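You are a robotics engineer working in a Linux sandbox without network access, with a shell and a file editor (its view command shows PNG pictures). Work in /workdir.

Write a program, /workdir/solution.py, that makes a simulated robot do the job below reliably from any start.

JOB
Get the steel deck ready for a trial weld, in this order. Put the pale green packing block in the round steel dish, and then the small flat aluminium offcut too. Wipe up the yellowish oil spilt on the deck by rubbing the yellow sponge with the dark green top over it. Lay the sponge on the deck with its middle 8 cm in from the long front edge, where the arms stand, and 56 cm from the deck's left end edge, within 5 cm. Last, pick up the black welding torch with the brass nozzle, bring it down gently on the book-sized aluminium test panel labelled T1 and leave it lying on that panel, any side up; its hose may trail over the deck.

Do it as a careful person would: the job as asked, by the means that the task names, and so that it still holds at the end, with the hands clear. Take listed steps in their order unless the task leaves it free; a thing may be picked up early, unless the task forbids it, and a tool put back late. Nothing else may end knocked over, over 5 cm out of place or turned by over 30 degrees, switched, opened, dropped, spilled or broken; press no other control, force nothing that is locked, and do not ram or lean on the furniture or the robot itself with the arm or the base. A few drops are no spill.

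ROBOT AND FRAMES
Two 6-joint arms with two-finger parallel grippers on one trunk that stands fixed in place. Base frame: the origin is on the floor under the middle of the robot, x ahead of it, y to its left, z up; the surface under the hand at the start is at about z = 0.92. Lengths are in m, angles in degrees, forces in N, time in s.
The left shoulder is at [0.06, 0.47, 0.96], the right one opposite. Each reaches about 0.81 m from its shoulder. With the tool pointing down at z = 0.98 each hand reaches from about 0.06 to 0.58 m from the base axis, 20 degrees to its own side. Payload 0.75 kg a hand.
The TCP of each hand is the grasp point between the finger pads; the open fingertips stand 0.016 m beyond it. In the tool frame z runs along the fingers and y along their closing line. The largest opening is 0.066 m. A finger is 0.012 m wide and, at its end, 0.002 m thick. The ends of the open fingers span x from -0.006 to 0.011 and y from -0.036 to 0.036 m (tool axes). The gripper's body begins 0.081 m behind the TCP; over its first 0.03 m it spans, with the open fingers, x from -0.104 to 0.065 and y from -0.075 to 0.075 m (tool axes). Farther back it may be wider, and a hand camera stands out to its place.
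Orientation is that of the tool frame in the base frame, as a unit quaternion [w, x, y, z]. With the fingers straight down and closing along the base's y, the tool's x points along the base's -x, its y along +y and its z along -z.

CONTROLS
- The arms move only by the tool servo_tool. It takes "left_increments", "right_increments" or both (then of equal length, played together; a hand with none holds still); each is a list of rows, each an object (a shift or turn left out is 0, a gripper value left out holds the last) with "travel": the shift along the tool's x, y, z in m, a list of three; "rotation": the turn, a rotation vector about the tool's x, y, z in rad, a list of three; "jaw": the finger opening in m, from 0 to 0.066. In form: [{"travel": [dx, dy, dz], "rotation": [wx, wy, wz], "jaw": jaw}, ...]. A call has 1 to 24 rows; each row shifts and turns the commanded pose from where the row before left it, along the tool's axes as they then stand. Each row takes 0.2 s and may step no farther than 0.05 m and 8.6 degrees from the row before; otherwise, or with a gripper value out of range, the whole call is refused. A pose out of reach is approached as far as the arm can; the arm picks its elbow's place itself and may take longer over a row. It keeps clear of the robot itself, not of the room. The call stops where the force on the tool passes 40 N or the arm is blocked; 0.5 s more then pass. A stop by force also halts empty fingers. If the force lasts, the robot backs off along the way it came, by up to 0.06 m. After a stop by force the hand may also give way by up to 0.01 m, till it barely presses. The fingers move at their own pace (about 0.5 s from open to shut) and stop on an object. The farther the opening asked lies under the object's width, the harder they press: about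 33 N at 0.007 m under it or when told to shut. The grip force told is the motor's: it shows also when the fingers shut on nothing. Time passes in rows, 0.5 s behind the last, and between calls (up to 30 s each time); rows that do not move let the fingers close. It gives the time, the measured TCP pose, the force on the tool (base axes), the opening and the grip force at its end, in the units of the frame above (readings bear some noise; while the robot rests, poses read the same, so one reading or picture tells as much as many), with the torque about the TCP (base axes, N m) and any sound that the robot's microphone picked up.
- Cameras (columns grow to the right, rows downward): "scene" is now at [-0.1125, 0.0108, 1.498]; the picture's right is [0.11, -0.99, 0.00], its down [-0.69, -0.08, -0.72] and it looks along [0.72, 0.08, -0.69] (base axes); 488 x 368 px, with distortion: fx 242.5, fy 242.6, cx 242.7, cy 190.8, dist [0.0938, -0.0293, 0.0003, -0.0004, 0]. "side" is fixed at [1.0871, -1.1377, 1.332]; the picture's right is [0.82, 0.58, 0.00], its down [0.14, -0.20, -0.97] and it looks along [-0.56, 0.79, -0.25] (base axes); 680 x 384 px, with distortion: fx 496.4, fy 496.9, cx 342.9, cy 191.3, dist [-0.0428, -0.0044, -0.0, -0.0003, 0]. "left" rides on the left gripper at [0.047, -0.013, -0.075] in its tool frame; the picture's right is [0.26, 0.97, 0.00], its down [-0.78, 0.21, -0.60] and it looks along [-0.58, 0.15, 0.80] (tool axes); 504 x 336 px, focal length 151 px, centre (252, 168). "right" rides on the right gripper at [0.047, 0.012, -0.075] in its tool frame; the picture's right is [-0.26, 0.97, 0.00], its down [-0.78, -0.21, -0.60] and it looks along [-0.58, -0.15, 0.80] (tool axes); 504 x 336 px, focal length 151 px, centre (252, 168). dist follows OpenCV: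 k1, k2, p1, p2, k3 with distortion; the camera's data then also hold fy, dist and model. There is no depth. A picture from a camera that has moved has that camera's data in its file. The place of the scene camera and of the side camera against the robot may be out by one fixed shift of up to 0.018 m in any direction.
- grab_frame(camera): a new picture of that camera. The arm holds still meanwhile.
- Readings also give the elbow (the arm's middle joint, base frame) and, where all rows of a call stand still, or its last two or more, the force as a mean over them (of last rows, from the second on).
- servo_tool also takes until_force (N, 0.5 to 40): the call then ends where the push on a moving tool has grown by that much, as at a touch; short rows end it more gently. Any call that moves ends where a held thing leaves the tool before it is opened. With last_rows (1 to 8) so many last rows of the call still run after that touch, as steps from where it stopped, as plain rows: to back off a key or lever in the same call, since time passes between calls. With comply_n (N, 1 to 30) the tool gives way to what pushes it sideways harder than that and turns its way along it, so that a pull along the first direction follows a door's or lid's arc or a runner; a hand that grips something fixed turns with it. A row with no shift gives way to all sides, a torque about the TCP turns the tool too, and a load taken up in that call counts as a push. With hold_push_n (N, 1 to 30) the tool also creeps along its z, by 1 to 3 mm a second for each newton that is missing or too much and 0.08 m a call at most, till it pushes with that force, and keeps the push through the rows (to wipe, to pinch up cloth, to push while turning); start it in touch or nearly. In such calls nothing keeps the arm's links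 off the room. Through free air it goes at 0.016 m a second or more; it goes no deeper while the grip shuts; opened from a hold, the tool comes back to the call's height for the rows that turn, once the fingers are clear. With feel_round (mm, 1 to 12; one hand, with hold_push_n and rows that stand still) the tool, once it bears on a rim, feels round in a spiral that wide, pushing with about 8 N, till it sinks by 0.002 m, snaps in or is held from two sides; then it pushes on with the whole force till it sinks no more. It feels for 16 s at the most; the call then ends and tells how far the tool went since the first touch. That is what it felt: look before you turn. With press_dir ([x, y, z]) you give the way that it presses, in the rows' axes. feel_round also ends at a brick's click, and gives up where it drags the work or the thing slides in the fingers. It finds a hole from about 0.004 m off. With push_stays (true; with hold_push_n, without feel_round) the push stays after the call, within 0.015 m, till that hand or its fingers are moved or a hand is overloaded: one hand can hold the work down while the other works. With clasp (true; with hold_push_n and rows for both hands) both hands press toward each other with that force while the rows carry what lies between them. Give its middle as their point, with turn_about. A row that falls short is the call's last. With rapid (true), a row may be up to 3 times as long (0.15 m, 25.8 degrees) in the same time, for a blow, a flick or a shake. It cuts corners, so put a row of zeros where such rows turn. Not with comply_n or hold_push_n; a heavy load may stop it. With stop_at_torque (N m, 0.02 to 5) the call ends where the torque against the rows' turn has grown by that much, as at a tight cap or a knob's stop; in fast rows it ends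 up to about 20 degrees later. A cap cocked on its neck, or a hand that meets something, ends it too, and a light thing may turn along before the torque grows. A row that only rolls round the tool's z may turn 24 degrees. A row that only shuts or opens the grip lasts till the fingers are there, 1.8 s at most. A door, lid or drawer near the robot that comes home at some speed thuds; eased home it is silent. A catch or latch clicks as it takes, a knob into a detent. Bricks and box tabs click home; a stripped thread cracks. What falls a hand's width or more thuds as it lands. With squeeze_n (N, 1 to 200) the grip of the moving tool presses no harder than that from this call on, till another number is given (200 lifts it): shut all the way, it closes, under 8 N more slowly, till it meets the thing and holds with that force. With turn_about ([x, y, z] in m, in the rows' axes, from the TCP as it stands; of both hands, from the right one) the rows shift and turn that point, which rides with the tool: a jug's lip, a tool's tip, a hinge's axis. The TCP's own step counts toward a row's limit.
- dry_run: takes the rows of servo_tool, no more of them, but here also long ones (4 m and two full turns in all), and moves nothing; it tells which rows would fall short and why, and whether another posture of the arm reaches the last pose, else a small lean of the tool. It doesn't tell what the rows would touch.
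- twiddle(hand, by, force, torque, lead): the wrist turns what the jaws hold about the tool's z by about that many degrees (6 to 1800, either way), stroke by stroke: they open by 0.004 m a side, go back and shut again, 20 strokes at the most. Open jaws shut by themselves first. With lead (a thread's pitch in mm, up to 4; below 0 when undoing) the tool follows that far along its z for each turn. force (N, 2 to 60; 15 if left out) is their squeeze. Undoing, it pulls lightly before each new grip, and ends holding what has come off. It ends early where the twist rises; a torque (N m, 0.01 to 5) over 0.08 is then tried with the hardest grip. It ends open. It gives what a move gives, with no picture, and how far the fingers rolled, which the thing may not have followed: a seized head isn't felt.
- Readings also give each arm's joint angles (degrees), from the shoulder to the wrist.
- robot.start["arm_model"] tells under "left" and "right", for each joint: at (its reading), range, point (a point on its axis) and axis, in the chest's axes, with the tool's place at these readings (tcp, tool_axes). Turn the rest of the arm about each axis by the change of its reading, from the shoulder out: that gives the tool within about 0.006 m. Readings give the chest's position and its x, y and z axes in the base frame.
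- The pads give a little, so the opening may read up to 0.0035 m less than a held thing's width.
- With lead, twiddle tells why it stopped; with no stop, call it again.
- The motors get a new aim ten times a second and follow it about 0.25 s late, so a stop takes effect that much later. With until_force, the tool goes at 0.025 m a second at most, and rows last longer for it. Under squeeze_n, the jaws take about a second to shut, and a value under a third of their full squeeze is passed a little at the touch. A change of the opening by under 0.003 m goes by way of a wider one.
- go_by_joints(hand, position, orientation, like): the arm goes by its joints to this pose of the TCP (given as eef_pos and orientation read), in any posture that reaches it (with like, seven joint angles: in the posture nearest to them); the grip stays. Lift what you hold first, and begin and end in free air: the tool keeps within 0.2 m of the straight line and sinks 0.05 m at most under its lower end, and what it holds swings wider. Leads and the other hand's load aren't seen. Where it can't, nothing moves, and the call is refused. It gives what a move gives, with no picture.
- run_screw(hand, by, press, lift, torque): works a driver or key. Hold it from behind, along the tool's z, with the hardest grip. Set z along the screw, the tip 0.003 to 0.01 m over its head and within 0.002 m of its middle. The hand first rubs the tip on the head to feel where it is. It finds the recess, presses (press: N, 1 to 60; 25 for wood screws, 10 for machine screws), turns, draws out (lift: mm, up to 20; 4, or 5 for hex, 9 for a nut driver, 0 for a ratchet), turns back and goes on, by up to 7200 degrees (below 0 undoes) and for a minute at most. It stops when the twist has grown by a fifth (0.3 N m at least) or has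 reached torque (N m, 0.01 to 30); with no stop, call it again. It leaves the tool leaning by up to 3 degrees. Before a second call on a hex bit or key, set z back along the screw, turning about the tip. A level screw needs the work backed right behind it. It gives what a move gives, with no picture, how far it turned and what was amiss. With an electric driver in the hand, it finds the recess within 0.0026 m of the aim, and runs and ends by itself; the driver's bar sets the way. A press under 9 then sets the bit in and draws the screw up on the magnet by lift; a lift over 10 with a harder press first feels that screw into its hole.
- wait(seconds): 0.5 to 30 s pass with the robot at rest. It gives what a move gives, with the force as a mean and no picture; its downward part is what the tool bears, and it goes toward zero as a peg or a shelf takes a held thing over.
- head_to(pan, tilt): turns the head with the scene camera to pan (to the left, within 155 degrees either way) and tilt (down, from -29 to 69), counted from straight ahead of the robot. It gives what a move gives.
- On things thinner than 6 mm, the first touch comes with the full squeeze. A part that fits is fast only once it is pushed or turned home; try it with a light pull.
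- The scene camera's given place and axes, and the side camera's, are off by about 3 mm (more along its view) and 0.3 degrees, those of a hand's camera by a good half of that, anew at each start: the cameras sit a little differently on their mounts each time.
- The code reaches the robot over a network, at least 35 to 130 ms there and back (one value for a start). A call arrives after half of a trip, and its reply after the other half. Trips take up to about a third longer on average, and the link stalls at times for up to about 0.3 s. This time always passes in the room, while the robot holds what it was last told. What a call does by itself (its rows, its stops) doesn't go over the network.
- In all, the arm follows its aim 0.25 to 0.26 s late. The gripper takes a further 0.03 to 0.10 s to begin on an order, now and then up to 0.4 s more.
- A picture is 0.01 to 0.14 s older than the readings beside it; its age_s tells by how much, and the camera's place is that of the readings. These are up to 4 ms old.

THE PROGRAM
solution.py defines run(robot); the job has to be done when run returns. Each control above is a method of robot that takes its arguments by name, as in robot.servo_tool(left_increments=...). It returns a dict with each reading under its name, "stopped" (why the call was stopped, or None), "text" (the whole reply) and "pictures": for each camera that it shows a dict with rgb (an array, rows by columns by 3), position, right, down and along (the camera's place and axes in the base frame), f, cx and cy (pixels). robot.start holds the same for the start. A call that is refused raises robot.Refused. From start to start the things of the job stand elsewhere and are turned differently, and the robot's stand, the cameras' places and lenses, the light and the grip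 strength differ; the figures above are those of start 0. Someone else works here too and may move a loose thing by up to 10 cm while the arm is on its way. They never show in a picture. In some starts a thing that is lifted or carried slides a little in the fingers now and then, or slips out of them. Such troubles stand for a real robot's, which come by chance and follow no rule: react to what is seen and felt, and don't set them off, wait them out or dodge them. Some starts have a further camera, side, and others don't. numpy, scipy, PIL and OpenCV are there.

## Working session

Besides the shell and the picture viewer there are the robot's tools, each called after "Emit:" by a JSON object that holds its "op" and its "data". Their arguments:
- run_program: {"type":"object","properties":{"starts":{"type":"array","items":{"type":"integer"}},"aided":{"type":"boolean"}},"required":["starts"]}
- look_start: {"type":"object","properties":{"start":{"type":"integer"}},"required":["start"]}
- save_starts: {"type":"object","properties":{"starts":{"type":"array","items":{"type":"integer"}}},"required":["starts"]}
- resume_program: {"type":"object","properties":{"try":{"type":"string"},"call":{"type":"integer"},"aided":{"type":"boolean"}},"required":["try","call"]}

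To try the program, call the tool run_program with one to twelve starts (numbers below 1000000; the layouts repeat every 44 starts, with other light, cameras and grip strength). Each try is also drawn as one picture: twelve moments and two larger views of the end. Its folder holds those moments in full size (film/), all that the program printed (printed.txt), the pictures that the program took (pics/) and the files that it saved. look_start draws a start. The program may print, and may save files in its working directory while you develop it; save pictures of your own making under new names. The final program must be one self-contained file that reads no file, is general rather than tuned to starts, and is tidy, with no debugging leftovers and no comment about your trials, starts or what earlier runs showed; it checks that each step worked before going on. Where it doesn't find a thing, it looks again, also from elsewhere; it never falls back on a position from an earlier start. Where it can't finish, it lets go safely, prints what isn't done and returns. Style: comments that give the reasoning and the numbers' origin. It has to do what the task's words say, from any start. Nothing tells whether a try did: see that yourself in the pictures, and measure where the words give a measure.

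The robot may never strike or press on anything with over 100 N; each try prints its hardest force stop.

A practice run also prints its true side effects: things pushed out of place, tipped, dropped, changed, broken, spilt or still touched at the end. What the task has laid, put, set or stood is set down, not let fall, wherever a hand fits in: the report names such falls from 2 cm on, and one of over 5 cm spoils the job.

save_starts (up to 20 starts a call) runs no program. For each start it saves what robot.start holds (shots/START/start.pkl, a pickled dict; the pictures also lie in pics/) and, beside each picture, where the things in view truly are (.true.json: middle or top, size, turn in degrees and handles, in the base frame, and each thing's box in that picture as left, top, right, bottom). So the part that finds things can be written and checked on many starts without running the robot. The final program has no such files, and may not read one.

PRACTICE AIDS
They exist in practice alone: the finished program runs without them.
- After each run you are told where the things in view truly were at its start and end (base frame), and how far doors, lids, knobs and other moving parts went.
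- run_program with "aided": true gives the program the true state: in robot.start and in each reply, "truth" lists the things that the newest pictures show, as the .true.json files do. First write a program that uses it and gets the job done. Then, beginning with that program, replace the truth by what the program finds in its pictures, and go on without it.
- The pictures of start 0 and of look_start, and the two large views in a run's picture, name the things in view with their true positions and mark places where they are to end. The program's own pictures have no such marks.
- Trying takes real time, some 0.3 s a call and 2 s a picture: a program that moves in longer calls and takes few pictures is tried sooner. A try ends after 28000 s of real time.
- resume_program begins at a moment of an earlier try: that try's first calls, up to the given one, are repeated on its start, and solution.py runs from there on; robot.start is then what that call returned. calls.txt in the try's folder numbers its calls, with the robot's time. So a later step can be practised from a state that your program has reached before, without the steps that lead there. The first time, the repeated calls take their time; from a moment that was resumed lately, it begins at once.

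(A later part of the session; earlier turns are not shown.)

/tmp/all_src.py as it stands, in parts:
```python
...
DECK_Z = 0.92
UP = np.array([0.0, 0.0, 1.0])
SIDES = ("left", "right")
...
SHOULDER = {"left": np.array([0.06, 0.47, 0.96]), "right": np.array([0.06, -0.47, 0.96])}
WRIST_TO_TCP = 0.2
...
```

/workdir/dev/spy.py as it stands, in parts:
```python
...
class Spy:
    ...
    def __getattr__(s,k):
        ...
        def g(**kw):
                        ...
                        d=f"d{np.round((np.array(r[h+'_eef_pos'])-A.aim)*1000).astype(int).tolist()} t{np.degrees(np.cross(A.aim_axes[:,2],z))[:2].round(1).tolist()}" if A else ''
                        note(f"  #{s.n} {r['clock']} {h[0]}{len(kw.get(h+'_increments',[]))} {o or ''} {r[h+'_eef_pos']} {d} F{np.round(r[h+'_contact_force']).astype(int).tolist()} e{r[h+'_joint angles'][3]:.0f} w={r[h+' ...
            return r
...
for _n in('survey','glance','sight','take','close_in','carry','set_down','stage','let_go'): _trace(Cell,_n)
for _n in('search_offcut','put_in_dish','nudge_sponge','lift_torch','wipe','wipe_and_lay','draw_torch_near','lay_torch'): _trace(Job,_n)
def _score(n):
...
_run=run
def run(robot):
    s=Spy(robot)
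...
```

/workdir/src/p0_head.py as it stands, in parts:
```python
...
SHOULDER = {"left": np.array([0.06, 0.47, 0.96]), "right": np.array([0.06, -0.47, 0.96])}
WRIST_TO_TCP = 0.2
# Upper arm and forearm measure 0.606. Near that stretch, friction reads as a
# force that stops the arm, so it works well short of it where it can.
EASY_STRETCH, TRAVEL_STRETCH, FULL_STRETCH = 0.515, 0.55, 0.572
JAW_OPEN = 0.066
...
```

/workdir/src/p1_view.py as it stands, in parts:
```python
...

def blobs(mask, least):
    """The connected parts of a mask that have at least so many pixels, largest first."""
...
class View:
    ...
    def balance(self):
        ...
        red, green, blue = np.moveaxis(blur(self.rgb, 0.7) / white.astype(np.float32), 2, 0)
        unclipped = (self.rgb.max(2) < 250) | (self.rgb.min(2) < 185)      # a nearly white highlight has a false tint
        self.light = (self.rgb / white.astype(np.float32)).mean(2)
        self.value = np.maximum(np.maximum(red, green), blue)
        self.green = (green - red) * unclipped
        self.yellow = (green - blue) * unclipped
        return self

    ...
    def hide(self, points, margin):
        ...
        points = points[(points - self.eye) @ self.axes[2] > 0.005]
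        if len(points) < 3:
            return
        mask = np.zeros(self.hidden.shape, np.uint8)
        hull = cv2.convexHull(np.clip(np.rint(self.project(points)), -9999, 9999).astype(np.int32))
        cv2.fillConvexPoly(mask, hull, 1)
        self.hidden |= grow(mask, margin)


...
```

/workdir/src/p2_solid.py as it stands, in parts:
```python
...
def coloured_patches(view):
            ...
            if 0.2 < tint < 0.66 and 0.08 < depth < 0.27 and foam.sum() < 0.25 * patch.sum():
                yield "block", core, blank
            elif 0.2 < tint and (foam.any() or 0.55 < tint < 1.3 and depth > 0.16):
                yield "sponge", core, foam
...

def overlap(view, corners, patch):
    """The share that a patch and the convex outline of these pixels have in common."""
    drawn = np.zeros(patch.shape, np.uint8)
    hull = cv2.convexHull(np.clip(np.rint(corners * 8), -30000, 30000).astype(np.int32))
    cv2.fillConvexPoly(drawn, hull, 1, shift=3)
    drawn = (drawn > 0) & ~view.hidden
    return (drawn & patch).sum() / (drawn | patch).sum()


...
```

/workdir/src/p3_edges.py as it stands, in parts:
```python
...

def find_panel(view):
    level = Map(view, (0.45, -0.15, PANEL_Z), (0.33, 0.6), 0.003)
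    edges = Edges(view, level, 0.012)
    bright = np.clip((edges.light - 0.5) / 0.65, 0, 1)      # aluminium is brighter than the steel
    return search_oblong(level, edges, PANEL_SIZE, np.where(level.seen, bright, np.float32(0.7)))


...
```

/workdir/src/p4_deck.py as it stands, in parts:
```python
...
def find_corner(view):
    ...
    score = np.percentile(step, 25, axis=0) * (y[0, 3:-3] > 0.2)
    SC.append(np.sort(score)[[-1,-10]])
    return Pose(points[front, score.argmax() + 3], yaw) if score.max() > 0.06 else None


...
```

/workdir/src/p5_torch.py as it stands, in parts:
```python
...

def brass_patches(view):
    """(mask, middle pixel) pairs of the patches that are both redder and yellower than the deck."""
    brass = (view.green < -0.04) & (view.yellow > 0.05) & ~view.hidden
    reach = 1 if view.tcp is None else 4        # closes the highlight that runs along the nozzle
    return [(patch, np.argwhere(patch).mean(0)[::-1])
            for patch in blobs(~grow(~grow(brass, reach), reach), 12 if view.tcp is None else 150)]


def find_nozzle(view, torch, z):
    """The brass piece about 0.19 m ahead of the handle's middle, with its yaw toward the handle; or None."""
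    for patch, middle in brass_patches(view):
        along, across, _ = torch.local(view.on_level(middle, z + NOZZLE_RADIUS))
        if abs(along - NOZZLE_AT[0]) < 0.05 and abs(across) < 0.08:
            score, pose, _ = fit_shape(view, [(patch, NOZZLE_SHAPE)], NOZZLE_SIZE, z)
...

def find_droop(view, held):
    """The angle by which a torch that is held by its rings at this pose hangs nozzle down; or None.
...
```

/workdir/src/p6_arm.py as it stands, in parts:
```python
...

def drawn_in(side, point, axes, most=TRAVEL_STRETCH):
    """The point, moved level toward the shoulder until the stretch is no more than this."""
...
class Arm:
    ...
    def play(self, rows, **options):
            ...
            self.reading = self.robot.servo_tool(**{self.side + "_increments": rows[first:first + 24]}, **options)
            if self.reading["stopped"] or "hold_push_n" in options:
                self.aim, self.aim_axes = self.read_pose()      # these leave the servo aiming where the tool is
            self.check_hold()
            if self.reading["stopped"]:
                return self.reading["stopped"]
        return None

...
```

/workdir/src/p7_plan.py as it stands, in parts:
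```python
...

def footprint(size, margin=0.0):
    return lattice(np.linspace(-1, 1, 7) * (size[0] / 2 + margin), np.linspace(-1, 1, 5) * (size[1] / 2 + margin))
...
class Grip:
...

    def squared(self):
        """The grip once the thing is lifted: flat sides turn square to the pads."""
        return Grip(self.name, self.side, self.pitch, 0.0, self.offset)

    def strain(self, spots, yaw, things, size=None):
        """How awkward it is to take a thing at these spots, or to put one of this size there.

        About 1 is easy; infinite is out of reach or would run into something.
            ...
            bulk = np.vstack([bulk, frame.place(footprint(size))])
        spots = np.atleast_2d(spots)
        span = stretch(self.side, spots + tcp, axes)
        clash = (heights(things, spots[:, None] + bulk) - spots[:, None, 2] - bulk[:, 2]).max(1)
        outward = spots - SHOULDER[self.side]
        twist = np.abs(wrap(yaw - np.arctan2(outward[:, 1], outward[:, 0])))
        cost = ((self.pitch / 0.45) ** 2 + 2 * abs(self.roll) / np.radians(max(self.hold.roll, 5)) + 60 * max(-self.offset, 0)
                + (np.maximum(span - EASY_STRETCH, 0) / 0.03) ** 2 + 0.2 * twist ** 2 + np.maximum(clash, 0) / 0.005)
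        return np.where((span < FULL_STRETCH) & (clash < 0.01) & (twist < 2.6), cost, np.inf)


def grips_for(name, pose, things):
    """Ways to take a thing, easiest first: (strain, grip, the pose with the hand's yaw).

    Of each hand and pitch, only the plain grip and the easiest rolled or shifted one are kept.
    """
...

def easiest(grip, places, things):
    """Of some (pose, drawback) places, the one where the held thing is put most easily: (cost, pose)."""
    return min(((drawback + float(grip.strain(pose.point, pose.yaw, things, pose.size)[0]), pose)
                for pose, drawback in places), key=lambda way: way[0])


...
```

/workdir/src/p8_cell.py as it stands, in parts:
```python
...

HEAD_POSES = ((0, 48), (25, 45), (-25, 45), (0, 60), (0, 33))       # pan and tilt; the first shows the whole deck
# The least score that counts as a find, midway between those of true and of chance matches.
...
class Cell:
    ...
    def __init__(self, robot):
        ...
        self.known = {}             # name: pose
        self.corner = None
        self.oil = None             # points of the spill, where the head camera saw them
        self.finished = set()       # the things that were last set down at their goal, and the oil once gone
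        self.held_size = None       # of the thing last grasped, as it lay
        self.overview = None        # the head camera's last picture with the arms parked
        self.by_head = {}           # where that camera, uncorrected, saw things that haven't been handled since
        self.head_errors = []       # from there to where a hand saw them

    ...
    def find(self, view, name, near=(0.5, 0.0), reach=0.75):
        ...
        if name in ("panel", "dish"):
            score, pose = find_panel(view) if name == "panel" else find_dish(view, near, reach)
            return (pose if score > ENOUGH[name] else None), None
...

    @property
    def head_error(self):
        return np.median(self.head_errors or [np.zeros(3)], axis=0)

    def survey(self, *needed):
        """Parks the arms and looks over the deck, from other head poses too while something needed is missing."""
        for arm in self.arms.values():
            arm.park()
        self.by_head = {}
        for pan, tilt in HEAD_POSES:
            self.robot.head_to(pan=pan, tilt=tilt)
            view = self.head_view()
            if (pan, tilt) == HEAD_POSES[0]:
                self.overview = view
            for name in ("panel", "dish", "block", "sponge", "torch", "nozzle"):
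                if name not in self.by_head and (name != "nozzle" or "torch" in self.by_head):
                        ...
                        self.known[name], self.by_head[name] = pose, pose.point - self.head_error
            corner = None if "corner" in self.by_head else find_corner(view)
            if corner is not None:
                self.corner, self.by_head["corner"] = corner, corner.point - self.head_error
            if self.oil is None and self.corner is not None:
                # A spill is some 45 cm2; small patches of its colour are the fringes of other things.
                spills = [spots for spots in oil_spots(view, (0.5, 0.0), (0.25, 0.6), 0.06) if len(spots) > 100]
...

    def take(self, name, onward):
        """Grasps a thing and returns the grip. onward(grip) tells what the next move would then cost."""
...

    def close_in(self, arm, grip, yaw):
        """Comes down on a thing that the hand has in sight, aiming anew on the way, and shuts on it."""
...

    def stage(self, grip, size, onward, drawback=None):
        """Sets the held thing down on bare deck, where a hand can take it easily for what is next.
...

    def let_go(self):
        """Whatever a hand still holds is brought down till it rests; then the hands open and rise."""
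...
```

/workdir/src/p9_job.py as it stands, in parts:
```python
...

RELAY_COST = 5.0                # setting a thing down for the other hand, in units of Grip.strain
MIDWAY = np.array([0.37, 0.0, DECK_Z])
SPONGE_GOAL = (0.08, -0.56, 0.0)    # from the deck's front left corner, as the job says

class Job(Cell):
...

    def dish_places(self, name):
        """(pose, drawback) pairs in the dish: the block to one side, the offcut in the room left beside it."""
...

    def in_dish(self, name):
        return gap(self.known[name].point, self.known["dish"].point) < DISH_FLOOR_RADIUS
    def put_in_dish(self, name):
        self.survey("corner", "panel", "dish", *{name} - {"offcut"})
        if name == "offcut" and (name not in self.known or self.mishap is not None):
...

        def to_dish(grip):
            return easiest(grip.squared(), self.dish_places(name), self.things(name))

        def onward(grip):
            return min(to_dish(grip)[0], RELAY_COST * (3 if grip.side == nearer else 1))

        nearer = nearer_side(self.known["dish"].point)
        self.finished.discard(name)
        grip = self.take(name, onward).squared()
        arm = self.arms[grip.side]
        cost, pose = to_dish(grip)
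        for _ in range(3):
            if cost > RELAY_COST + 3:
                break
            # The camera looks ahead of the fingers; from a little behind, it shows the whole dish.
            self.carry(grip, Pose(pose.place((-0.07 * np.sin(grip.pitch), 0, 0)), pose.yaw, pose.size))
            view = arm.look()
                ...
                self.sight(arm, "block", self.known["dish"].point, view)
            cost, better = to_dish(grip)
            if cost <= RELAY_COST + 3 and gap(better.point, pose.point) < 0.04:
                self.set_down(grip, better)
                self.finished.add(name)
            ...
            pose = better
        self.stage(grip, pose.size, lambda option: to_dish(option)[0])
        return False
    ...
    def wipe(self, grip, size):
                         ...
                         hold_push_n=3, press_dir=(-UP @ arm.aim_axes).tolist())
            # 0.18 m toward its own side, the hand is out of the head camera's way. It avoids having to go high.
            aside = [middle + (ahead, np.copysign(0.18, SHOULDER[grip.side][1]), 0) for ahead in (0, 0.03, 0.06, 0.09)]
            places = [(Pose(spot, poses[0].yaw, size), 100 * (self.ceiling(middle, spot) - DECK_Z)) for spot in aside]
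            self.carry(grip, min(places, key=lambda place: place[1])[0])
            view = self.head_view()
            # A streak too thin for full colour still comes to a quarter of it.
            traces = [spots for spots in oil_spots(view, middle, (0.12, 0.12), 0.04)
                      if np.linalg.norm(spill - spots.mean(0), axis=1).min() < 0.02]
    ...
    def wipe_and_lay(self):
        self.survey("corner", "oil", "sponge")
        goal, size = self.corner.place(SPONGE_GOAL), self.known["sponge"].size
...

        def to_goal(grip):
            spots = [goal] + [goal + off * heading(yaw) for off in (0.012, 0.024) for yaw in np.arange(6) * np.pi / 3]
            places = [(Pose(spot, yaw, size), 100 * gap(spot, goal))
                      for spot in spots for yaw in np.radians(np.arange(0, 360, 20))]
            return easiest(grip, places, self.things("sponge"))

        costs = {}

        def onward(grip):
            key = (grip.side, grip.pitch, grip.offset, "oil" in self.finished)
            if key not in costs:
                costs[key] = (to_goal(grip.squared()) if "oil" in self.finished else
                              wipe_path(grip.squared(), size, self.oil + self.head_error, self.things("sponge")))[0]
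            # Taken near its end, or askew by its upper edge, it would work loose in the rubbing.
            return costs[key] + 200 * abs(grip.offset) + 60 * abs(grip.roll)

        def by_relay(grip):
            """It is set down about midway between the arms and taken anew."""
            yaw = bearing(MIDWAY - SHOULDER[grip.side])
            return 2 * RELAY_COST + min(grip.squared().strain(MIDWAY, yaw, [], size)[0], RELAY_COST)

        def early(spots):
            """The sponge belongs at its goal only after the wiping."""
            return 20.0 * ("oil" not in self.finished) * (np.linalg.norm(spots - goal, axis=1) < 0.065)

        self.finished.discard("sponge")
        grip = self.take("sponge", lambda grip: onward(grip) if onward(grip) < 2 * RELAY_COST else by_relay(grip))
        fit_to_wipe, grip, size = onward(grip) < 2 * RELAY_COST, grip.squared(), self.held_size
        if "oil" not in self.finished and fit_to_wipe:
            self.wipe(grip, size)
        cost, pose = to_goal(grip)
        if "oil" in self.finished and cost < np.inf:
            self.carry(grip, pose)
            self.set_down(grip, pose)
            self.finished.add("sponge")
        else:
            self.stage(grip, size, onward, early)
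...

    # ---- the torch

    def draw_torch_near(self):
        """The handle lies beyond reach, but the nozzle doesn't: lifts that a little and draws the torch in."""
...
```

View /workdir/start0/pics/000_scene.png

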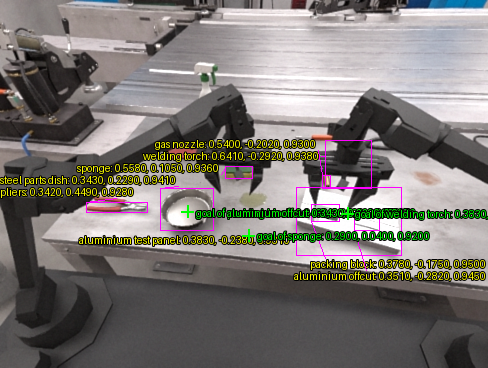

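```bash
cd /workdir && rm -rf src_bak2 && cp -r src src_bak2 && PYTHONPATH=/workdir/dev python3 - <<'E'
from ed import sub
import re
# ---- corner
sub('p4','''    SC.append(np.sort(score)[[-1,-10]])
    return Pose(points[front, score.argmax() + 3], yaw) if score.max() > 0.06 else None
''','''    if score.max() < 0.1:                       # the true step is 0.2 or more, any other under 0.06
        return None
    return Pose(points[front, score.argmax() + 3] - 0.011 * heading(yaw), yaw)      # the dark bevel is 11 mm wide
''')
# ---- glare
sub('p1','''        unclipped = (self.rgb.max(2) < 250) | (self.rgb.min(2) < 185)      # a nearly white highlight has a false tint
''','''        self.glare = (self.rgb.max(2) >= 250) & (self.rgb.min(2) >= 185)     # nearly white, so its tint is false
''')
sub('p1','''        self.green = (green - red) * unclipped
        self.yellow = (green - blue) * unclipped
''','''        self.green = (green - red) * ~self.glare
        self.yellow = (green - blue) * ~self.glare
''')
sub('p2','''def overlap(view, corners, patch):
    """The share that a patch and the convex outline of these pixels have in common."""
    drawn = np.zeros(patch.shape, np.uint8)
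    hull = cv2.convexHull(np.clip(np.rint(corners * 8), -30000, 30000).astype(np.int32))
    cv2.fillConvexPoly(drawn, hull, 1, shift=3)
    drawn = (drawn > 0) & ~view.hidden
    return (drawn & patch).sum() / (drawn | patch).sum()
''','''def overlap(view, corners, patch):
    """The share that a patch and the convex outline of these pixels have in common."""
    drawn = filled_hull(patch.shape, corners) & ~view.hidden
    return (drawn & patch).sum() / (drawn | patch).sum()
''')
sub('p1','''def blobs(mask, least):''','''def filled_hull(shape, pixels):
    """A mask of the convex outline of some (column, row) pairs."""
    mask = np.zeros(shape, np.uint8)
    hull = cv2.convexHull(np.clip(np.rint(pixels * 8), -80000, 80000).astype(np.int32))
    cv2.fillConvexPoly(mask, hull, 1, shift=3)
    return mask > 0


def blobs(mask, least):''')
sub('p1','''        if len(points) < 3:
            return
        mask = np.zeros(self.hidden.shape, np.uint8)
        hull = cv2.convexHull(np.clip(np.rint(self.project(points)), -9999, 9999).astype(np.int32))
        cv2.fillConvexPoly(mask, hull, 1)
        self.hidden |= grow(mask, margin)
''','''        if len(points) >= 3:
            self.hidden |= grow(filled_hull(self.hidden.shape, self.project(points)), margin)
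''')
sub('p2','''                yield "block", core, blank
''','''                # A lamp's glare may wash out its top, and leave only its sides in colour.
                yield "block", core | filled_hull(core.shape, np.argwhere(core)[:, ::-1]) & grow(view.glare, 1), blank
''')
# ---- panel
sub('p3','''def find_panel(view):
    level = Map(view, (0.45, -0.15, PANEL_Z), (0.33, 0.6), 0.003)
    edges = Edges(view, level, 0.012)
    bright = np.clip((edges.light - 0.5) / 0.65, 0, 1)      # aluminium is brighter than the steel
    return search_oblong(level, edges, PANEL_SIZE, np.where(level.seen, bright, np.float32(0.7)))
''','''def find_panel(view, corner):
    # The search ends short of the deck's own corner, which would pass for two of the panel's sides.
    level = Map(view, corner.place((0.21, -0.8, PANEL_SIZE[2])), (0.33, 0.62), 0.003)
    edges = Edges(view, level, 0.012)
    # Aluminium is brighter than the steel. What is nearly black is the torch, which may lie on it.
    bright = np.clip((edges.light - 0.5) / 0.65, 0, 1)
    return search_oblong(level, edges, PANEL_SIZE, np.where(level.seen & (edges.light > 0.5), bright, np.float32(0.7)))
''')
# ---- torch droop is no longer measured
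s=open('/workdir/src/p5_torch.py').read()
s=s[:s.index('def find_droop')]
s=s.replace('''def brass_patches(view):
    """(mask, middle pixel) pairs of the patches that are both redder and yellower than the deck."""
    brass = (view.green < -0.04) & (view.yellow > 0.05) & ~view.hidden
    reach = 1 if view.tcp is None else 4        # closes the highlight that runs along the nozzle
    return [(patch, np.argwhere(patch).mean(0)[::-1])
            for patch in blobs(~grow(~grow(brass, reach), reach), 12 if view.tcp is None else 150)]


''','').replace('''    for patch, middle in brass_patches(view):
        along, across, _ = torch.local(view.on_level(middle, z + NOZZLE_RADIUS))
''','''    brass = (view.green < -0.04) & (view.yellow > 0.05) & ~view.hidden      # both redder and yellower than the deck
    reach = 1 if view.tcp is None else 4        # closes the highlight that runs along the nozzle
    for patch in blobs(~grow(~grow(brass, reach), reach), 12 if view.tcp is None else 150):
        along, across, _ = torch.local(view.on_level(np.argwhere(patch).mean(0)[::-1], z + NOZZLE_RADIUS))
''')
open('/workdir/src/p5_torch.py','w').write(s)
# ---- wrist
sub('p0','''WRIST_TO_TCP = 0.2
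# Upper arm and forearm measure 0.606. Near that stretch, friction reads as a
# force that stops the arm, so it works well short of it where it can.
''','''WRIST_TO_TCP = 0.2
ARM_LENGTH = 0.606          # upper arm and forearm, about half of it each
# Near that stretch, friction reads as a force that stops the arm, so it works well short of it where it can.
''')
sub('p6','''def drawn_in(''','''def wrist_bend(side, points, axes):
    """The sine of the angle by which the fingers point below the forearm's line, with the TCP at these points."""
    wrist = points - WRIST_TO_TCP * axes[:, 2] - SHOULDER[side]
    span, level = np.linalg.norm(wrist, axis=-1), np.linalg.norm(wrist[..., :2], axis=-1)
    slope = np.arctan2(wrist[..., 2], level) - np.arccos(np.minimum(span / ARM_LENGTH, 1.0))
    return np.sin(slope) * (wrist[..., :2] @ axes[:2, 2]) / level - np.cos(slope) * axes[2, 2]


def drawn_in(''')
sub('p6','''            if self.reading["stopped"] or "hold_push_n" in options:
                self.aim, self.aim_axes = self.read_pose()      # these leave the servo aiming where the tool is
            self.check_hold()
            if self.reading["stopped"]:
                return self.reading["stopped"]
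''','''            stopped = self.reading["stopped"] or ("out of reach" if "out of reach" in self.reading["text"] else None)
            if stopped or "hold_push_n" in options:
                self.aim, self.aim_axes = self.read_pose()      # these leave the servo aiming where the tool is
            self.check_hold()
            if stopped:
                return stopped
''')
sub('p7','''        spots = np.atleast_2d(spots)
        span = stretch(self.side, spots + tcp, axes)
        clash = (heights(things, spots[:, None] + bulk) - spots[:, None, 2] - bulk[:, 2]).max(1)
        outward = spots - SHOULDER[self.side]
        twist = np.abs(wrap(yaw - np.arctan2(outward[:, 1], outward[:, 0])))
        cost = ((self.pitch / 0.45) ** 2 + 2 * abs(self.roll) / np.radians(max(self.hold.roll, 5)) + 60 * max(-self.offset, 0)
                + (np.maximum(span - EASY_STRETCH, 0) / 0.03) ** 2 + 0.2 * twist ** 2 + np.maximum(clash, 0) / 0.005)
        return np.where((span < FULL_STRETCH) & (clash < 0.01) & (twist < 2.6), cost, np.inf)
''','''        spots = np.atleast_2d(spots)
        span, bend = stretch(self.side, spots + tcp, axes), wrist_bend(self.side, spots + tcp, axes)
        outward = spots - SHOULDER[self.side]
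        twist = np.abs(wrap(yaw - np.arctan2(outward[:, 1], outward[:, 0])))
        # With the fingers in line with the forearm, the wrist flips over and runs into its end stops.
        reached = (span < FULL_STRETCH) & (bend > 0.17) & (twist < 2.6)
        clash = np.full(len(spots), np.inf)
        if reached.any():
            bulk = spots[reached, None] + bulk
            clash[reached] = (heights(things, bulk) - bulk[..., 2]).max(1)
        cost = ((self.pitch / 0.45) ** 2 + 2 * abs(self.roll) / np.radians(max(self.hold.roll, 5)) + 60 * max(-self.offset, 0)
                + excess(span - EASY_STRETCH, 0.03) + excess(0.35 - bend, 0.1) + 0.2 * twist ** 2 + np.maximum(clash, 0) / 0.005)
        return np.where(clash < 0.01, cost, np.inf)
''')
sub('p7','''def footprint(size''','''def excess(amount, unit):
    """A cost that is nothing up to zero, and grows from there with the square."""
    return (np.maximum(amount, 0.0) / unit) ** 2


def footprint(size''')
sub('p7','''    """Of some (pose, drawback) places, the one where the held thing is put most easily: (cost, pose)."""
    return min(((drawback + float(grip.strain(pose.point, pose.yaw, things, pose.size)[0]), pose)
                for pose, drawback in places), key=lambda way: way[0])
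''','''    """Of some (spots, yaw, drawbacks) places, the one where a thing of this size is put most easily: (cost, pose)."""
    best = (np.inf, None)
    for spots, yaw, drawbacks in places:
        costs = drawbacks + grip.strain(spots, yaw, things, size)
        if costs.min() < best[0]:
            best = (costs.min(), Pose(np.atleast_2d(spots)[costs.argmin()], yaw, size))
    return best
''')
sub('p7','def easiest(grip, places, things):','def easiest(grip, size, places, things):')
sub('p7','''    def squared(self):
        """The grip once the thing is lifted: flat sides turn square to the pads."""
        return Grip(self.name, self.side, self.pitch, 0.0, self.offset)
''','''    def squared(self):
        """The grip once the thing is lifted: flat sides turn square to the pads."""
        return self.leant(0.0, -self.roll)

    def leant(self, pitch, roll=0.0):
        return Grip(self.name, self.side, self.pitch + pitch, self.roll + roll, self.offset)
''')
E
python3 - <<'E'
p='/workdir/src/p8_cell.py';s=open(p).read()
def sub(a,b):
    global s
    assert s.count(a)==1,(s.count(a),a)
    s=s.replace(a,b)
sub('''HEAD_POSES = ((0, 48), (25, 45),''','''RELAY_COST = 4.0                # setting a thing down to take it anew, in units of Grip.strain
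HEAD_POSES = ((0, 48), (25, 45),''')
sub('''        self.corner = None
''','''        self.head_corner = None     # the deck's front left corner, where the head camera saw it
''')
sub('''        self.held_size = None       # of the thing last grasped, as it lay
''','''        self.held_size = None       # of the thing last grasped, as it lay
        self.failed_grips = []      # since the last one that held
''')
sub('''find_panel(view) if name''','''find_panel(view, self.corner) if name''')
sub('''    def survey(self, *needed):''','''    @property
    def corner(self):
        return Pose(self.head_corner.point + self.head_error, self.head_corner.yaw)

    def find_deck(self):
        """Looks for the deck's corner, which may lie outside the picture until the head is turned."""
        for pan, tilt in HEAD_POSES:
            self.robot.head_to(pan=pan, tilt=tilt)
            corner = find_corner(self.head_view())
            if corner is not None:
                self.head_corner = Pose(corner.point - self.head_error, corner.yaw)
                return
        raise Setback("can't see the deck's edges")

    def survey(self, *needed):''')
sub('''        self.by_head = {}
        for pan''','''        if self.head_corner is None:
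            self.find_deck()
        self.by_head = {}
        for pan''')
sub('''            corner = None if "corner" in self.by_head else find_corner(view)
            if corner is not None:
                self.corner, self.by_head["corner"] = corner, corner.point - self.head_error
            if self.oil is None and self.corner is not None:
''','''            if self.oil is None:
''')
a=s.index('    def take(self');b=s.index('    def close_in')
s=s[:a]+'''    def take(self, name, onward=None, drawback=None):
        """Grasps a thing. onward(grip) tells what the next move would then cost; for drawback, see relay_places.

        Returns the grip, and the cost above which the thing had better be set down and taken anew.
        """
        relays = self.relay_places(name, self.known[name].size, self.known[name].point, onward, drawback) if onward else []
        for _ in range(4):
            size, things = self.known[name].size, self.things(name)
            best = (np.inf, None, None, None)
            for strain, grip, pose in grips_for(name, self.known[name], things):
                # Leant another way, the hand also sees the thing from elsewhere.
                strain += sum(0.5 * (failed.side == grip.side and abs(failed.pitch - grip.pitch) < 0.2)
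                              for failed in self.failed_grips)
                if strain < best[0]:
                    by_relay = RELAY_COST + easiest(grip.squared(), size, relays, things)[0]
                    cost = strain + (min(onward(grip), by_relay) if onward else 0.0)
                    best = min(best, (cost, grip, pose, by_relay), key=lambda way: way[0])
            _, grip, planned, by_relay = best
            if grip is None:
                raise Setback(f"the {name} is out of reach")
            self.failed_grips.append(grip)
            arm, axes = self.use(grip.side), grip.axes(planned.yaw)
            arm.travel(grip.point(planned, grip.hold.jaw) - 0.075 * axes[:, 2], axes, JAW_OPEN)
            pose = self.sight_again(arm, name)
            if gap(pose.point, planned.point) < 0.03 and abs(wrap(pose.yaw - planned.yaw, np.pi)) < 0.2:
                self.close_in(arm, grip, planned.yaw)
                self.failed_grips = []
                return grip, by_relay
            self.failed_grips.pop()
        raise Setback(f"the {name} doesn't stay in one place")

'''+s[b:]
a=s.index('    def stage(self');b=s.index('    def let_go')
s=s[:a]+'''    def relay_places(self, name, size, near, onward, drawback):
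        """Places on bare deck from which a hand can take a thing for what is next, with what that would cost.

        onward(grip) is the cost of that next move, and drawback(spots) counts against some places.
        """
        things, view, (least, most) = self.things(name), self.overview, HOLDS[name].pitches
        options = [Grip(name, side, np.radians(pitch)) for side in SIDES for pitch in np.arange(least, most + 1, 10)]
        costs = np.minimum([onward(option) for option in options], 100.0)
        options = [(cost, option) for cost, option in zip(costs, options) if cost < costs.min() + 6]
        cluttered = ((np.abs(view.green) > 0.06) | (view.light < 0.5)).astype(np.float32)      # tools and hose
        oil = np.zeros((0, 3)) if self.oil is None or "oil" in self.finished else self.oil[::10] + self.head_error
        everywhere = lattice(np.arange(0.24, 0.56, 0.015), np.arange(-0.5, 0.4, 0.015), (DECK_Z,))
        places = []
        for yaw in np.radians(np.arange(0, 180, 15)):
            frame = Pose(np.zeros(3), yaw, size)
            area = everywhere[:, None] + frame.place(footprint(size, 0.015))
            spots = everywhere[(heights(things, area).max(1) == DECK_Z) & (self.corner.local(area)[..., 0].min(1) > 0.015)
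                               & (sample(cluttered, view.project(area)).max(1) < 0.5)]
            # The next hand's fingers open to 20 mm beside it, and both hands may be 10 mm off.
            cost = sum(3.0 * (heights(things, spots[:, None] + frame.place(footprint(size, room))).max(1) > DECK_Z)
                       for room in (0.021, 0.027, 0.033))
            cost += 3 * np.linalg.norm(spots - near, axis=1) + (drawback(spots) if drawback else 0.0)
            cost += 4 * (frame.inside(oil - spots[:, None]) > -0.012).any(1)
            taking = np.full(len(spots), np.inf)
            for next_cost, option in options:
                outward = np.arctan2(*(spots - SHOULDER[option.side])[:, 1::-1].T)
                for way in (yaw, yaw + np.pi):
                    faced = np.abs(wrap(way - outward)) < 1.45
                    taking[faced] = np.minimum(taking[faced], next_cost + option.strain(spots[faced], way, things))
            usable = taking < np.inf
            places += [(spots[usable], way, (cost + taking)[usable]) for way in (yaw, yaw + np.pi) if usable.any()]
        return places

    def stage(self, grip, size, onward, drawback=None):
        """Sets the held thing down where a hand can take it easily for what is next."""
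        places = self.relay_places(grip.name, size, self.arms[grip.side].point, onward, drawback)
        _, pose = easiest(grip, size, places, self.things())
        if pose is None:
            raise Setback(f"no free place to set the {grip.name} down")
        self.carry(grip, pose)
        self.set_down(grip, pose)

'''+s[b:]
open(p,'w').write(s)

p='/workdir/src/p9_job.py';s=open(p).read()
sub('''RELAY_COST = 5.0                # setting a thing down for the other hand, in units of Grip.strain
MIDWAY = np.array([0.37, 0.0, DECK_Z])
''','')
a=s.index('    def dish_places');b=s.index('    def in_dish')
s=s[:a]+'''    def to_dish(self, grip):
        """The easiest place in the dish, with its cost: the block goes to one side, the offcut in the room beside it."""
        middle = at_height(self.known["dish"].point, DISH_FLOOR_Z)
        if grip.name == "block":
            places = [(middle + np.outer((0.016, -0.016), heading(yaw + np.pi / 2)), yaw, 0.0)
                      for yaw in np.radians(np.arange(0, 360, 20))]
            return easiest(grip.squared(), BLOCK_SIZE, places, self.things("block"))
        block = Pose(at_height(self.known["block"].point, DISH_FLOOR_Z), self.known["block"].yaw)
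        along, across, _ = block.local(middle)
        # 45 mm between their middles leaves room for a finger. On top of the block is the last resort.
        spots = block.place([(along, np.copysign(0.045, across), 0), (along, np.copysign(0.04, across), 0), (0, 0, BLOCK_SIZE[2])])
        places = [(spots, block.yaw + flip, np.array([0.0, 1.0, 2 * RELAY_COST])) for flip in (0, np.pi)]
        return easiest(grip.squared(), OFFCUT_SIZE, places, self.things("offcut"))

'''+s[b:]
sub('self.survey("corner", "panel", "dish"','self.survey("panel", "dish"')
sub('''
        def to_dish(grip):
            return easiest(grip.squared(), self.dish_places(name), self.things(name))

        def onward(grip):
            return min(to_dish(grip)[0], RELAY_COST * (3 if grip.side == nearer else 1))

        nearer = nearer_side(self.known["dish"].point)
        self.finished.discard(name)
        grip = self.take(name, onward).squared()
        arm = self.arms[grip.side]
        cost, pose = to_dish(grip)
        for _ in range(3):
            if cost > RELAY_COST + 3:
                break
''','''
        def onward(grip):
            return self.to_dish(grip)[0]

        self.finished.discard(name)
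        grip, by_relay = self.take(name, onward)
        grip, arm = grip.squared(), self.arms[grip.side]
        cost, pose = self.to_dish(grip)
        for _ in range(3):
            if pose is None or cost > by_relay:
                break
''')
sub('''            cost, better = to_dish(grip)
            if cost <= RELAY_COST + 3 and gap(better.point, pose.point) < 0.04:
''','''            cost, better = self.to_dish(grip)
            if better is not None and cost <= by_relay + 2 and gap(better.point, pose.point) < 0.04:
''')
sub('''self.stage(grip, pose.size, lambda option: to_dish(option)[0])''','''self.stage(grip, self.held_size, onward)''')
sub('''            # 0.18 m toward its own side, the hand is out of the head camera's way. It avoids having to go high.
            aside = [middle + (ahead, np.copysign(0.18, SHOULDER[grip.side][1]), 0) for ahead in (0, 0.03, 0.06, 0.09)]
            places = [(Pose(spot, poses[0].yaw, size), 100 * (self.ceiling(middle, spot) - DECK_Z)) for spot in aside]
            self.carry(grip, min(places, key=lambda place: place[1])[0])
''','''            # 0.18 m toward its own side, the hand is out of the head camera's way. It avoids having to
            # go high. So near the shoulder it must stand steeper, which dips one end of the sponge.
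            aside = min((middle + (ahead, np.copysign(0.18, SHOULDER[grip.side][1]), 0) for ahead in (0, 0.03, 0.06, 0.09)),
                        key=lambda spot: self.ceiling(middle, spot))
            steeper = max(grip.pitch - np.radians(35), 0.0)
            self.carry(grip.leant(-steeper), Pose(aside, poses[0].yaw), 0.025 + steeper * size[0] / 2)
''')
sub('self.survey("corner", "oil", "sponge")','self.survey("oil", "sponge")')
a=s.index('        def to_goal(grip):');b=s.index('    # ---- the torch')
s=s[:a]+'''        def to_goal(grip):
            spots = goal + np.array([off * heading(yaw) for off in (0.0, 0.012, 0.024) for yaw in np.arange(6) * np.pi / 3])
            places = [(spots, yaw, 150 * np.linalg.norm(spots - goal, axis=1)) for yaw in np.radians(np.arange(0, 360, 20))]
            return easiest(grip.squared(), size, places, self.things("sponge"))

        costs = {}

        def onward(grip):
            key = (grip.side, grip.pitch, grip.offset, "oil" in self.finished)
            if key not in costs:
                costs[key] = to_goal(grip)[0]
                if "oil" not in self.finished:
                    rubbing, _ = wipe_path(grip.squared(), size, self.oil + self.head_error, self.things("sponge"))
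                    costs[key] = rubbing + min(costs[key], 3 * RELAY_COST)
            # Taken near its end, or askew by its upper edge, it would work loose in the rubbing.
            return costs[key] + ("oil" not in self.finished) * (200 * abs(grip.offset) + 60 * abs(grip.roll))

        def drawback(spots):
            """It is the hardest of the things to take, and belongs at its goal only after the wiping."""
            return RELAY_COST + 20.0 * ("oil" not in self.finished) * (np.linalg.norm(spots - goal, axis=1) < 0.065)

        self.finished.discard("sponge")
        grip, by_relay = self.take("sponge", onward, drawback)
        fit_to_wipe, grip, size = onward(grip) <= by_relay, grip.squared(), self.held_size
        if "oil" not in self.finished and fit_to_wipe:
            self.wipe(grip, size)
        _, pose = to_goal(grip)
        if "oil" in self.finished and pose is not None:
            self.carry(grip, pose)
            self.set_down(grip, pose)
            self.finished.add("sponge")
        else:
            self.stage(grip, size, onward, drawback)
        return False

'''+s[b:]
a=s.index('    def draw_torch_near');b=s.index('def run(robot)')
s=s[:a]+'''    def panel_spots(self):
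        return self.known["panel"].place(lattice(np.arange(-0.12, 0.121, 0.005), np.arange(-0.07, 0.071, 0.005), PANEL_SIZE[2:]))

    def torch_margins(self, spots, yaw):
        """How far inside the panel the rings, the torch's middle and its nozzle's root are, with the handle at these spots."""
        return [self.known["panel"].inside(spots + Pose(np.zeros(3), yaw).place(local))
                for local in (RINGS_AT, TORCH_MIDDLE_AT, NOZZLE_ROOT_AT)]

    def draw_spot(self, grip):
        """Where on the panel the nozzle is best laid, with the torch trailing behind it as it now points."""
        panel, torch, nozzle, spots = self.known["panel"], self.known["torch"], self.known["nozzle"], self.panel_spots()
        pulls = at_height(-nozzle.point, 0.0) + spots * (1, 1, 0)
        rings = torch.place(RINGS_AT) + pulls
        # The nozzle lies well inside, the handle takes an upright hand, and its low front end stays off the panel.
        cost = (excess(0.05 - panel.inside(spots), 0.01) + 10 * np.linalg.norm(pulls, axis=1)
                + excess(np.linalg.norm((rings - SHOULDER[nearer_side(torch.point)])[:, :2], axis=1) - 0.5, 0.03)
                + excess(panel.inside(torch.place((-HANDLE_SIZE[0] / 2, 0, 0)) + pulls) + 0.01, 0.01))
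        return easiest(grip, NOZZLE_SIZE, [(spots, nozzle.yaw, cost)], [panel])

    def draw_torch_near(self):
        """Lifts the nozzle a little, draws the torch in by it, and lays the nozzle on the panel.

        That brings the handle within reach. Also, taken by the handle, the torch may turn nozzle
        down in the fingers, and a nozzle that was still on the deck would plough the light panel along.
        """
        nozzle = self.known["nozzle"]
        grip, _ = self.take("nozzle")
        arm = self.arms[grip.side]
        self.known["nozzle"] = Pose(arm.point - grip.offset * heading(nozzle.yaw), nozzle.yaw)
        _, pose = self.draw_spot(grip)
        del self.known["nozzle"], self.known["torch"]
        if pose is None:
            raise Setback("the panel is out of reach")
        self.carry(grip, pose, 0.035)           # the neck slopes down from the nozzle, and must clear the panel too
        self.set_down(grip, pose)

    def torch_places(self, torch, spring_back):
        """Places that keep the torch on the panel, also once the hose has taken back that share of the turn."""
        spots, places = self.panel_spots(), []
        for swing in np.radians(np.arange(-70, 71, 5)):
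            drawback = abs(swing)
            for share in (1, 1 - spring_back):
                rings, middle, nozzle = self.torch_margins(spots, torch.yaw + share * swing)
                # The handle must bear. The light nozzle should too, but may stand out over the edge.
                drawback = (drawback + excess(0.015 - rings, 0.01) + excess(0.06 - middle, 0.025)
                            + np.clip(0.02 - nozzle, 0, 0.05) / 0.025)
            best = np.argsort(drawback)[:10]
            places.append((spots[best], torch.yaw + swing, drawback[best]))
        return places

    def lay_torch(self):
        self.survey("panel", "torch", "nozzle")
        torch = self.known["torch"]
        rings, middle, nozzle = self.torch_margins(torch.point, torch.yaw)
        if "torch" in self.finished and rings > -0.01 and middle > 0.025 and (nozzle > -0.01 or self.torch_tries > 1):
            return True
        self.finished.discard("torch")
        ways = grips_for("torch", torch, self.things("torch", "nozzle"))
        if not ways or ways[0][0] > 6.5 or max(middle, self.known["panel"].inside(self.known["nozzle"].point)) < 0.005:
            self.draw_torch_near()
            return False
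        grip, _ = self.take("torch")
        arm = self.arms[grip.side]
        del self.known["nozzle"]
        held = Pose(arm.point, bearing(np.cross(arm.axes[:, 1], UP)))
        places = self.torch_places(held, 0.8 if self.torch_tries else 0.4)
        # The round handle may be rolled a little on the way.
        options = [grip.leant(0.0, roll) for roll in np.radians((-15, 0, 15))]
        (_, pose), grip = min(((easiest(option, HANDLE_SIZE, places, self.things()), option) for option in options),
                              key=lambda way: way[0][0] + 4 * abs(way[1].roll - grip.roll))
        if pose is None:
            raise Setback("the panel is out of reach")
        # Turned too far and back again, the torch drags the hose round, which then has less to spring back.
        # It goes with its nozzle raised by 5 degrees, and lands with that 2 degrees down, so that nothing drops.
        beyond = np.clip(wrap(pose.yaw - held.yaw), -0.6, 0.6)
        for stop in (Pose(pose.place((0, 0.1 * beyond, 0)), pose.yaw + beyond), pose):
            self.carry(grip.leant(np.radians(-5)), stop, 0.04)
        self.set_down(grip.leant(np.radians(2)), pose)
        self.finished.add("torch")
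        self.torch_tries += 1
        return False


'''+s[b:]
open(p,'w').write(s)
p='/workdir/dev/spy.py';s=open(p).read()
sub("'lift_torch',","")
sub("(r['stopped'] or '')[:200],","(r['stopped'] or '')[:200],*[l[:150] for l in r['text'].split('\\n') if 'out of reach' in l],")
sub("e{r[h+'_joint angles'][3]:.0f}","e{r[h+'_joint angles'][3]:.0f} j{r[h+'_joint angles'][4]:.0f},{r[h+'_joint angles'][5]:.0f}")
open(p,'w').write(s)
E
dev/build.sh; cat dev/t29.py; cat dev/t28.py
```

```text
1713 solution.py
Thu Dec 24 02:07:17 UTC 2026
from t20 import *
class Rb: start=load(0)
class Sim(Job):
    def survey(s,*n): pass
    def take(s,name,onward):
        ways=grips_for(name,s.known[name],s.things(name))
        c,grip,pl=min(ways,key=lambda w:w[0]+onward(w[1]))
        s.held_size=s.known.pop(name).size;s.arms[grip.side].reading=dict(Rb.start,**{grip.side+'_eef_pos':pl.point})
        s.o.append(f"take {grip.side[0]} p{np.degrees(grip.pitch):.0f} r{np.degrees(grip.roll):.0f} o{grip.offset*1000:.0f} c{c:.1f}+{onward(grip):.1f}");return grip
    def carry(s,*a): pass
    def set_down(s,g,p): s.known[g.name]=p;s.o.append(f"put({p.point[0]:.2f},{p.point[1]:.2f},{np.degrees(wrap(p.yaw)):.0f}) c{g.strain(p.point,p.yaw,s.things(g.name),p.size)[0]:.1f}")
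    def wipe(s,g,size): s.finished.add('oil');s.o.append('WIPE')
    def nudge_sponge(s):
        side=nearer_side(s.known['sponge'].point);p=facing(side,s.known['sponge']);o=bearing(p.point-SHOULDER[side]);a=np.clip(wrap(p.yaw-o),-.9,.9)
        s.known['sponge']=Pose(Pose(p.place((-.03,0,0)),p.yaw-a).place((.03,0,0)),p.yaw-a,p.size);s.o.append('SWING')
import sys
for s in (map(int,sys.argv[1:]) if sys.argv[1:] else range(44)):
    D,k,oil=world(s);j=Sim(Rb);j.known=k;j.oil=np.repeat(oil,5,0);j.corner=Pose(D+(-.36,.75,0),0);j.o=[]
    d=load(s);v=sview(d['pictures']['scene'],d);v.green=v.green*0;v.light=v.light*0+1;j.overview=v
    for n in('block','offcut'):k.pop(n)
    t=time.time()
    try:
        for i in range(5):
            if j.wipe_and_lay(): break
        else: j.o.append('FAIL')
    except Setback as e: j.o.append(str(e))
    print(s,D[:2],' '.join(j.o),'off %.0f'%(1000*gap(k['sponge'].point,j.corner.place(SPONGE_GOAL))) if 'sponge' in k else '','%.1fs'%(time.time()-t))
from t20 import *
class Rb: start=load(0)
def job(s):
    D,k,oil=world(s);j=Job(Rb);j.known=k;j.oil=np.repeat(oil,5,0);d=load(s)
    j.corner=Pose(D+(-.36,.75,0),0);return j,D,d
for s in range(44):
    j,D,d=job(s);k=j.known
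    for n in('block','offcut','sponge','torch','nozzle'):k.pop(n)
    held=Pose((0,0,0),R(-44));pl=j.torch_places(held,.4)
    c,p=min((easiest(Grip('torch','right',R(15),R(r),RINGS_AT[0]),pl,j.things()) for r in(-10,5,20)),key=lambda w:w[0])
    m=lambda y:(1000*np.array(j.torch_margins(p.point,y))).round().astype(int)
    print(s,'pan',round(np.degrees(wrap(k['panel'].yaw-R(-34),np.pi))),'c%.1f'%c,'swing',round(np.degrees(p.yaw-held.yaw)),m(p.yaw),m(held.yaw+.6*(p.yaw-held.yaw)),m(held.yaw))
```

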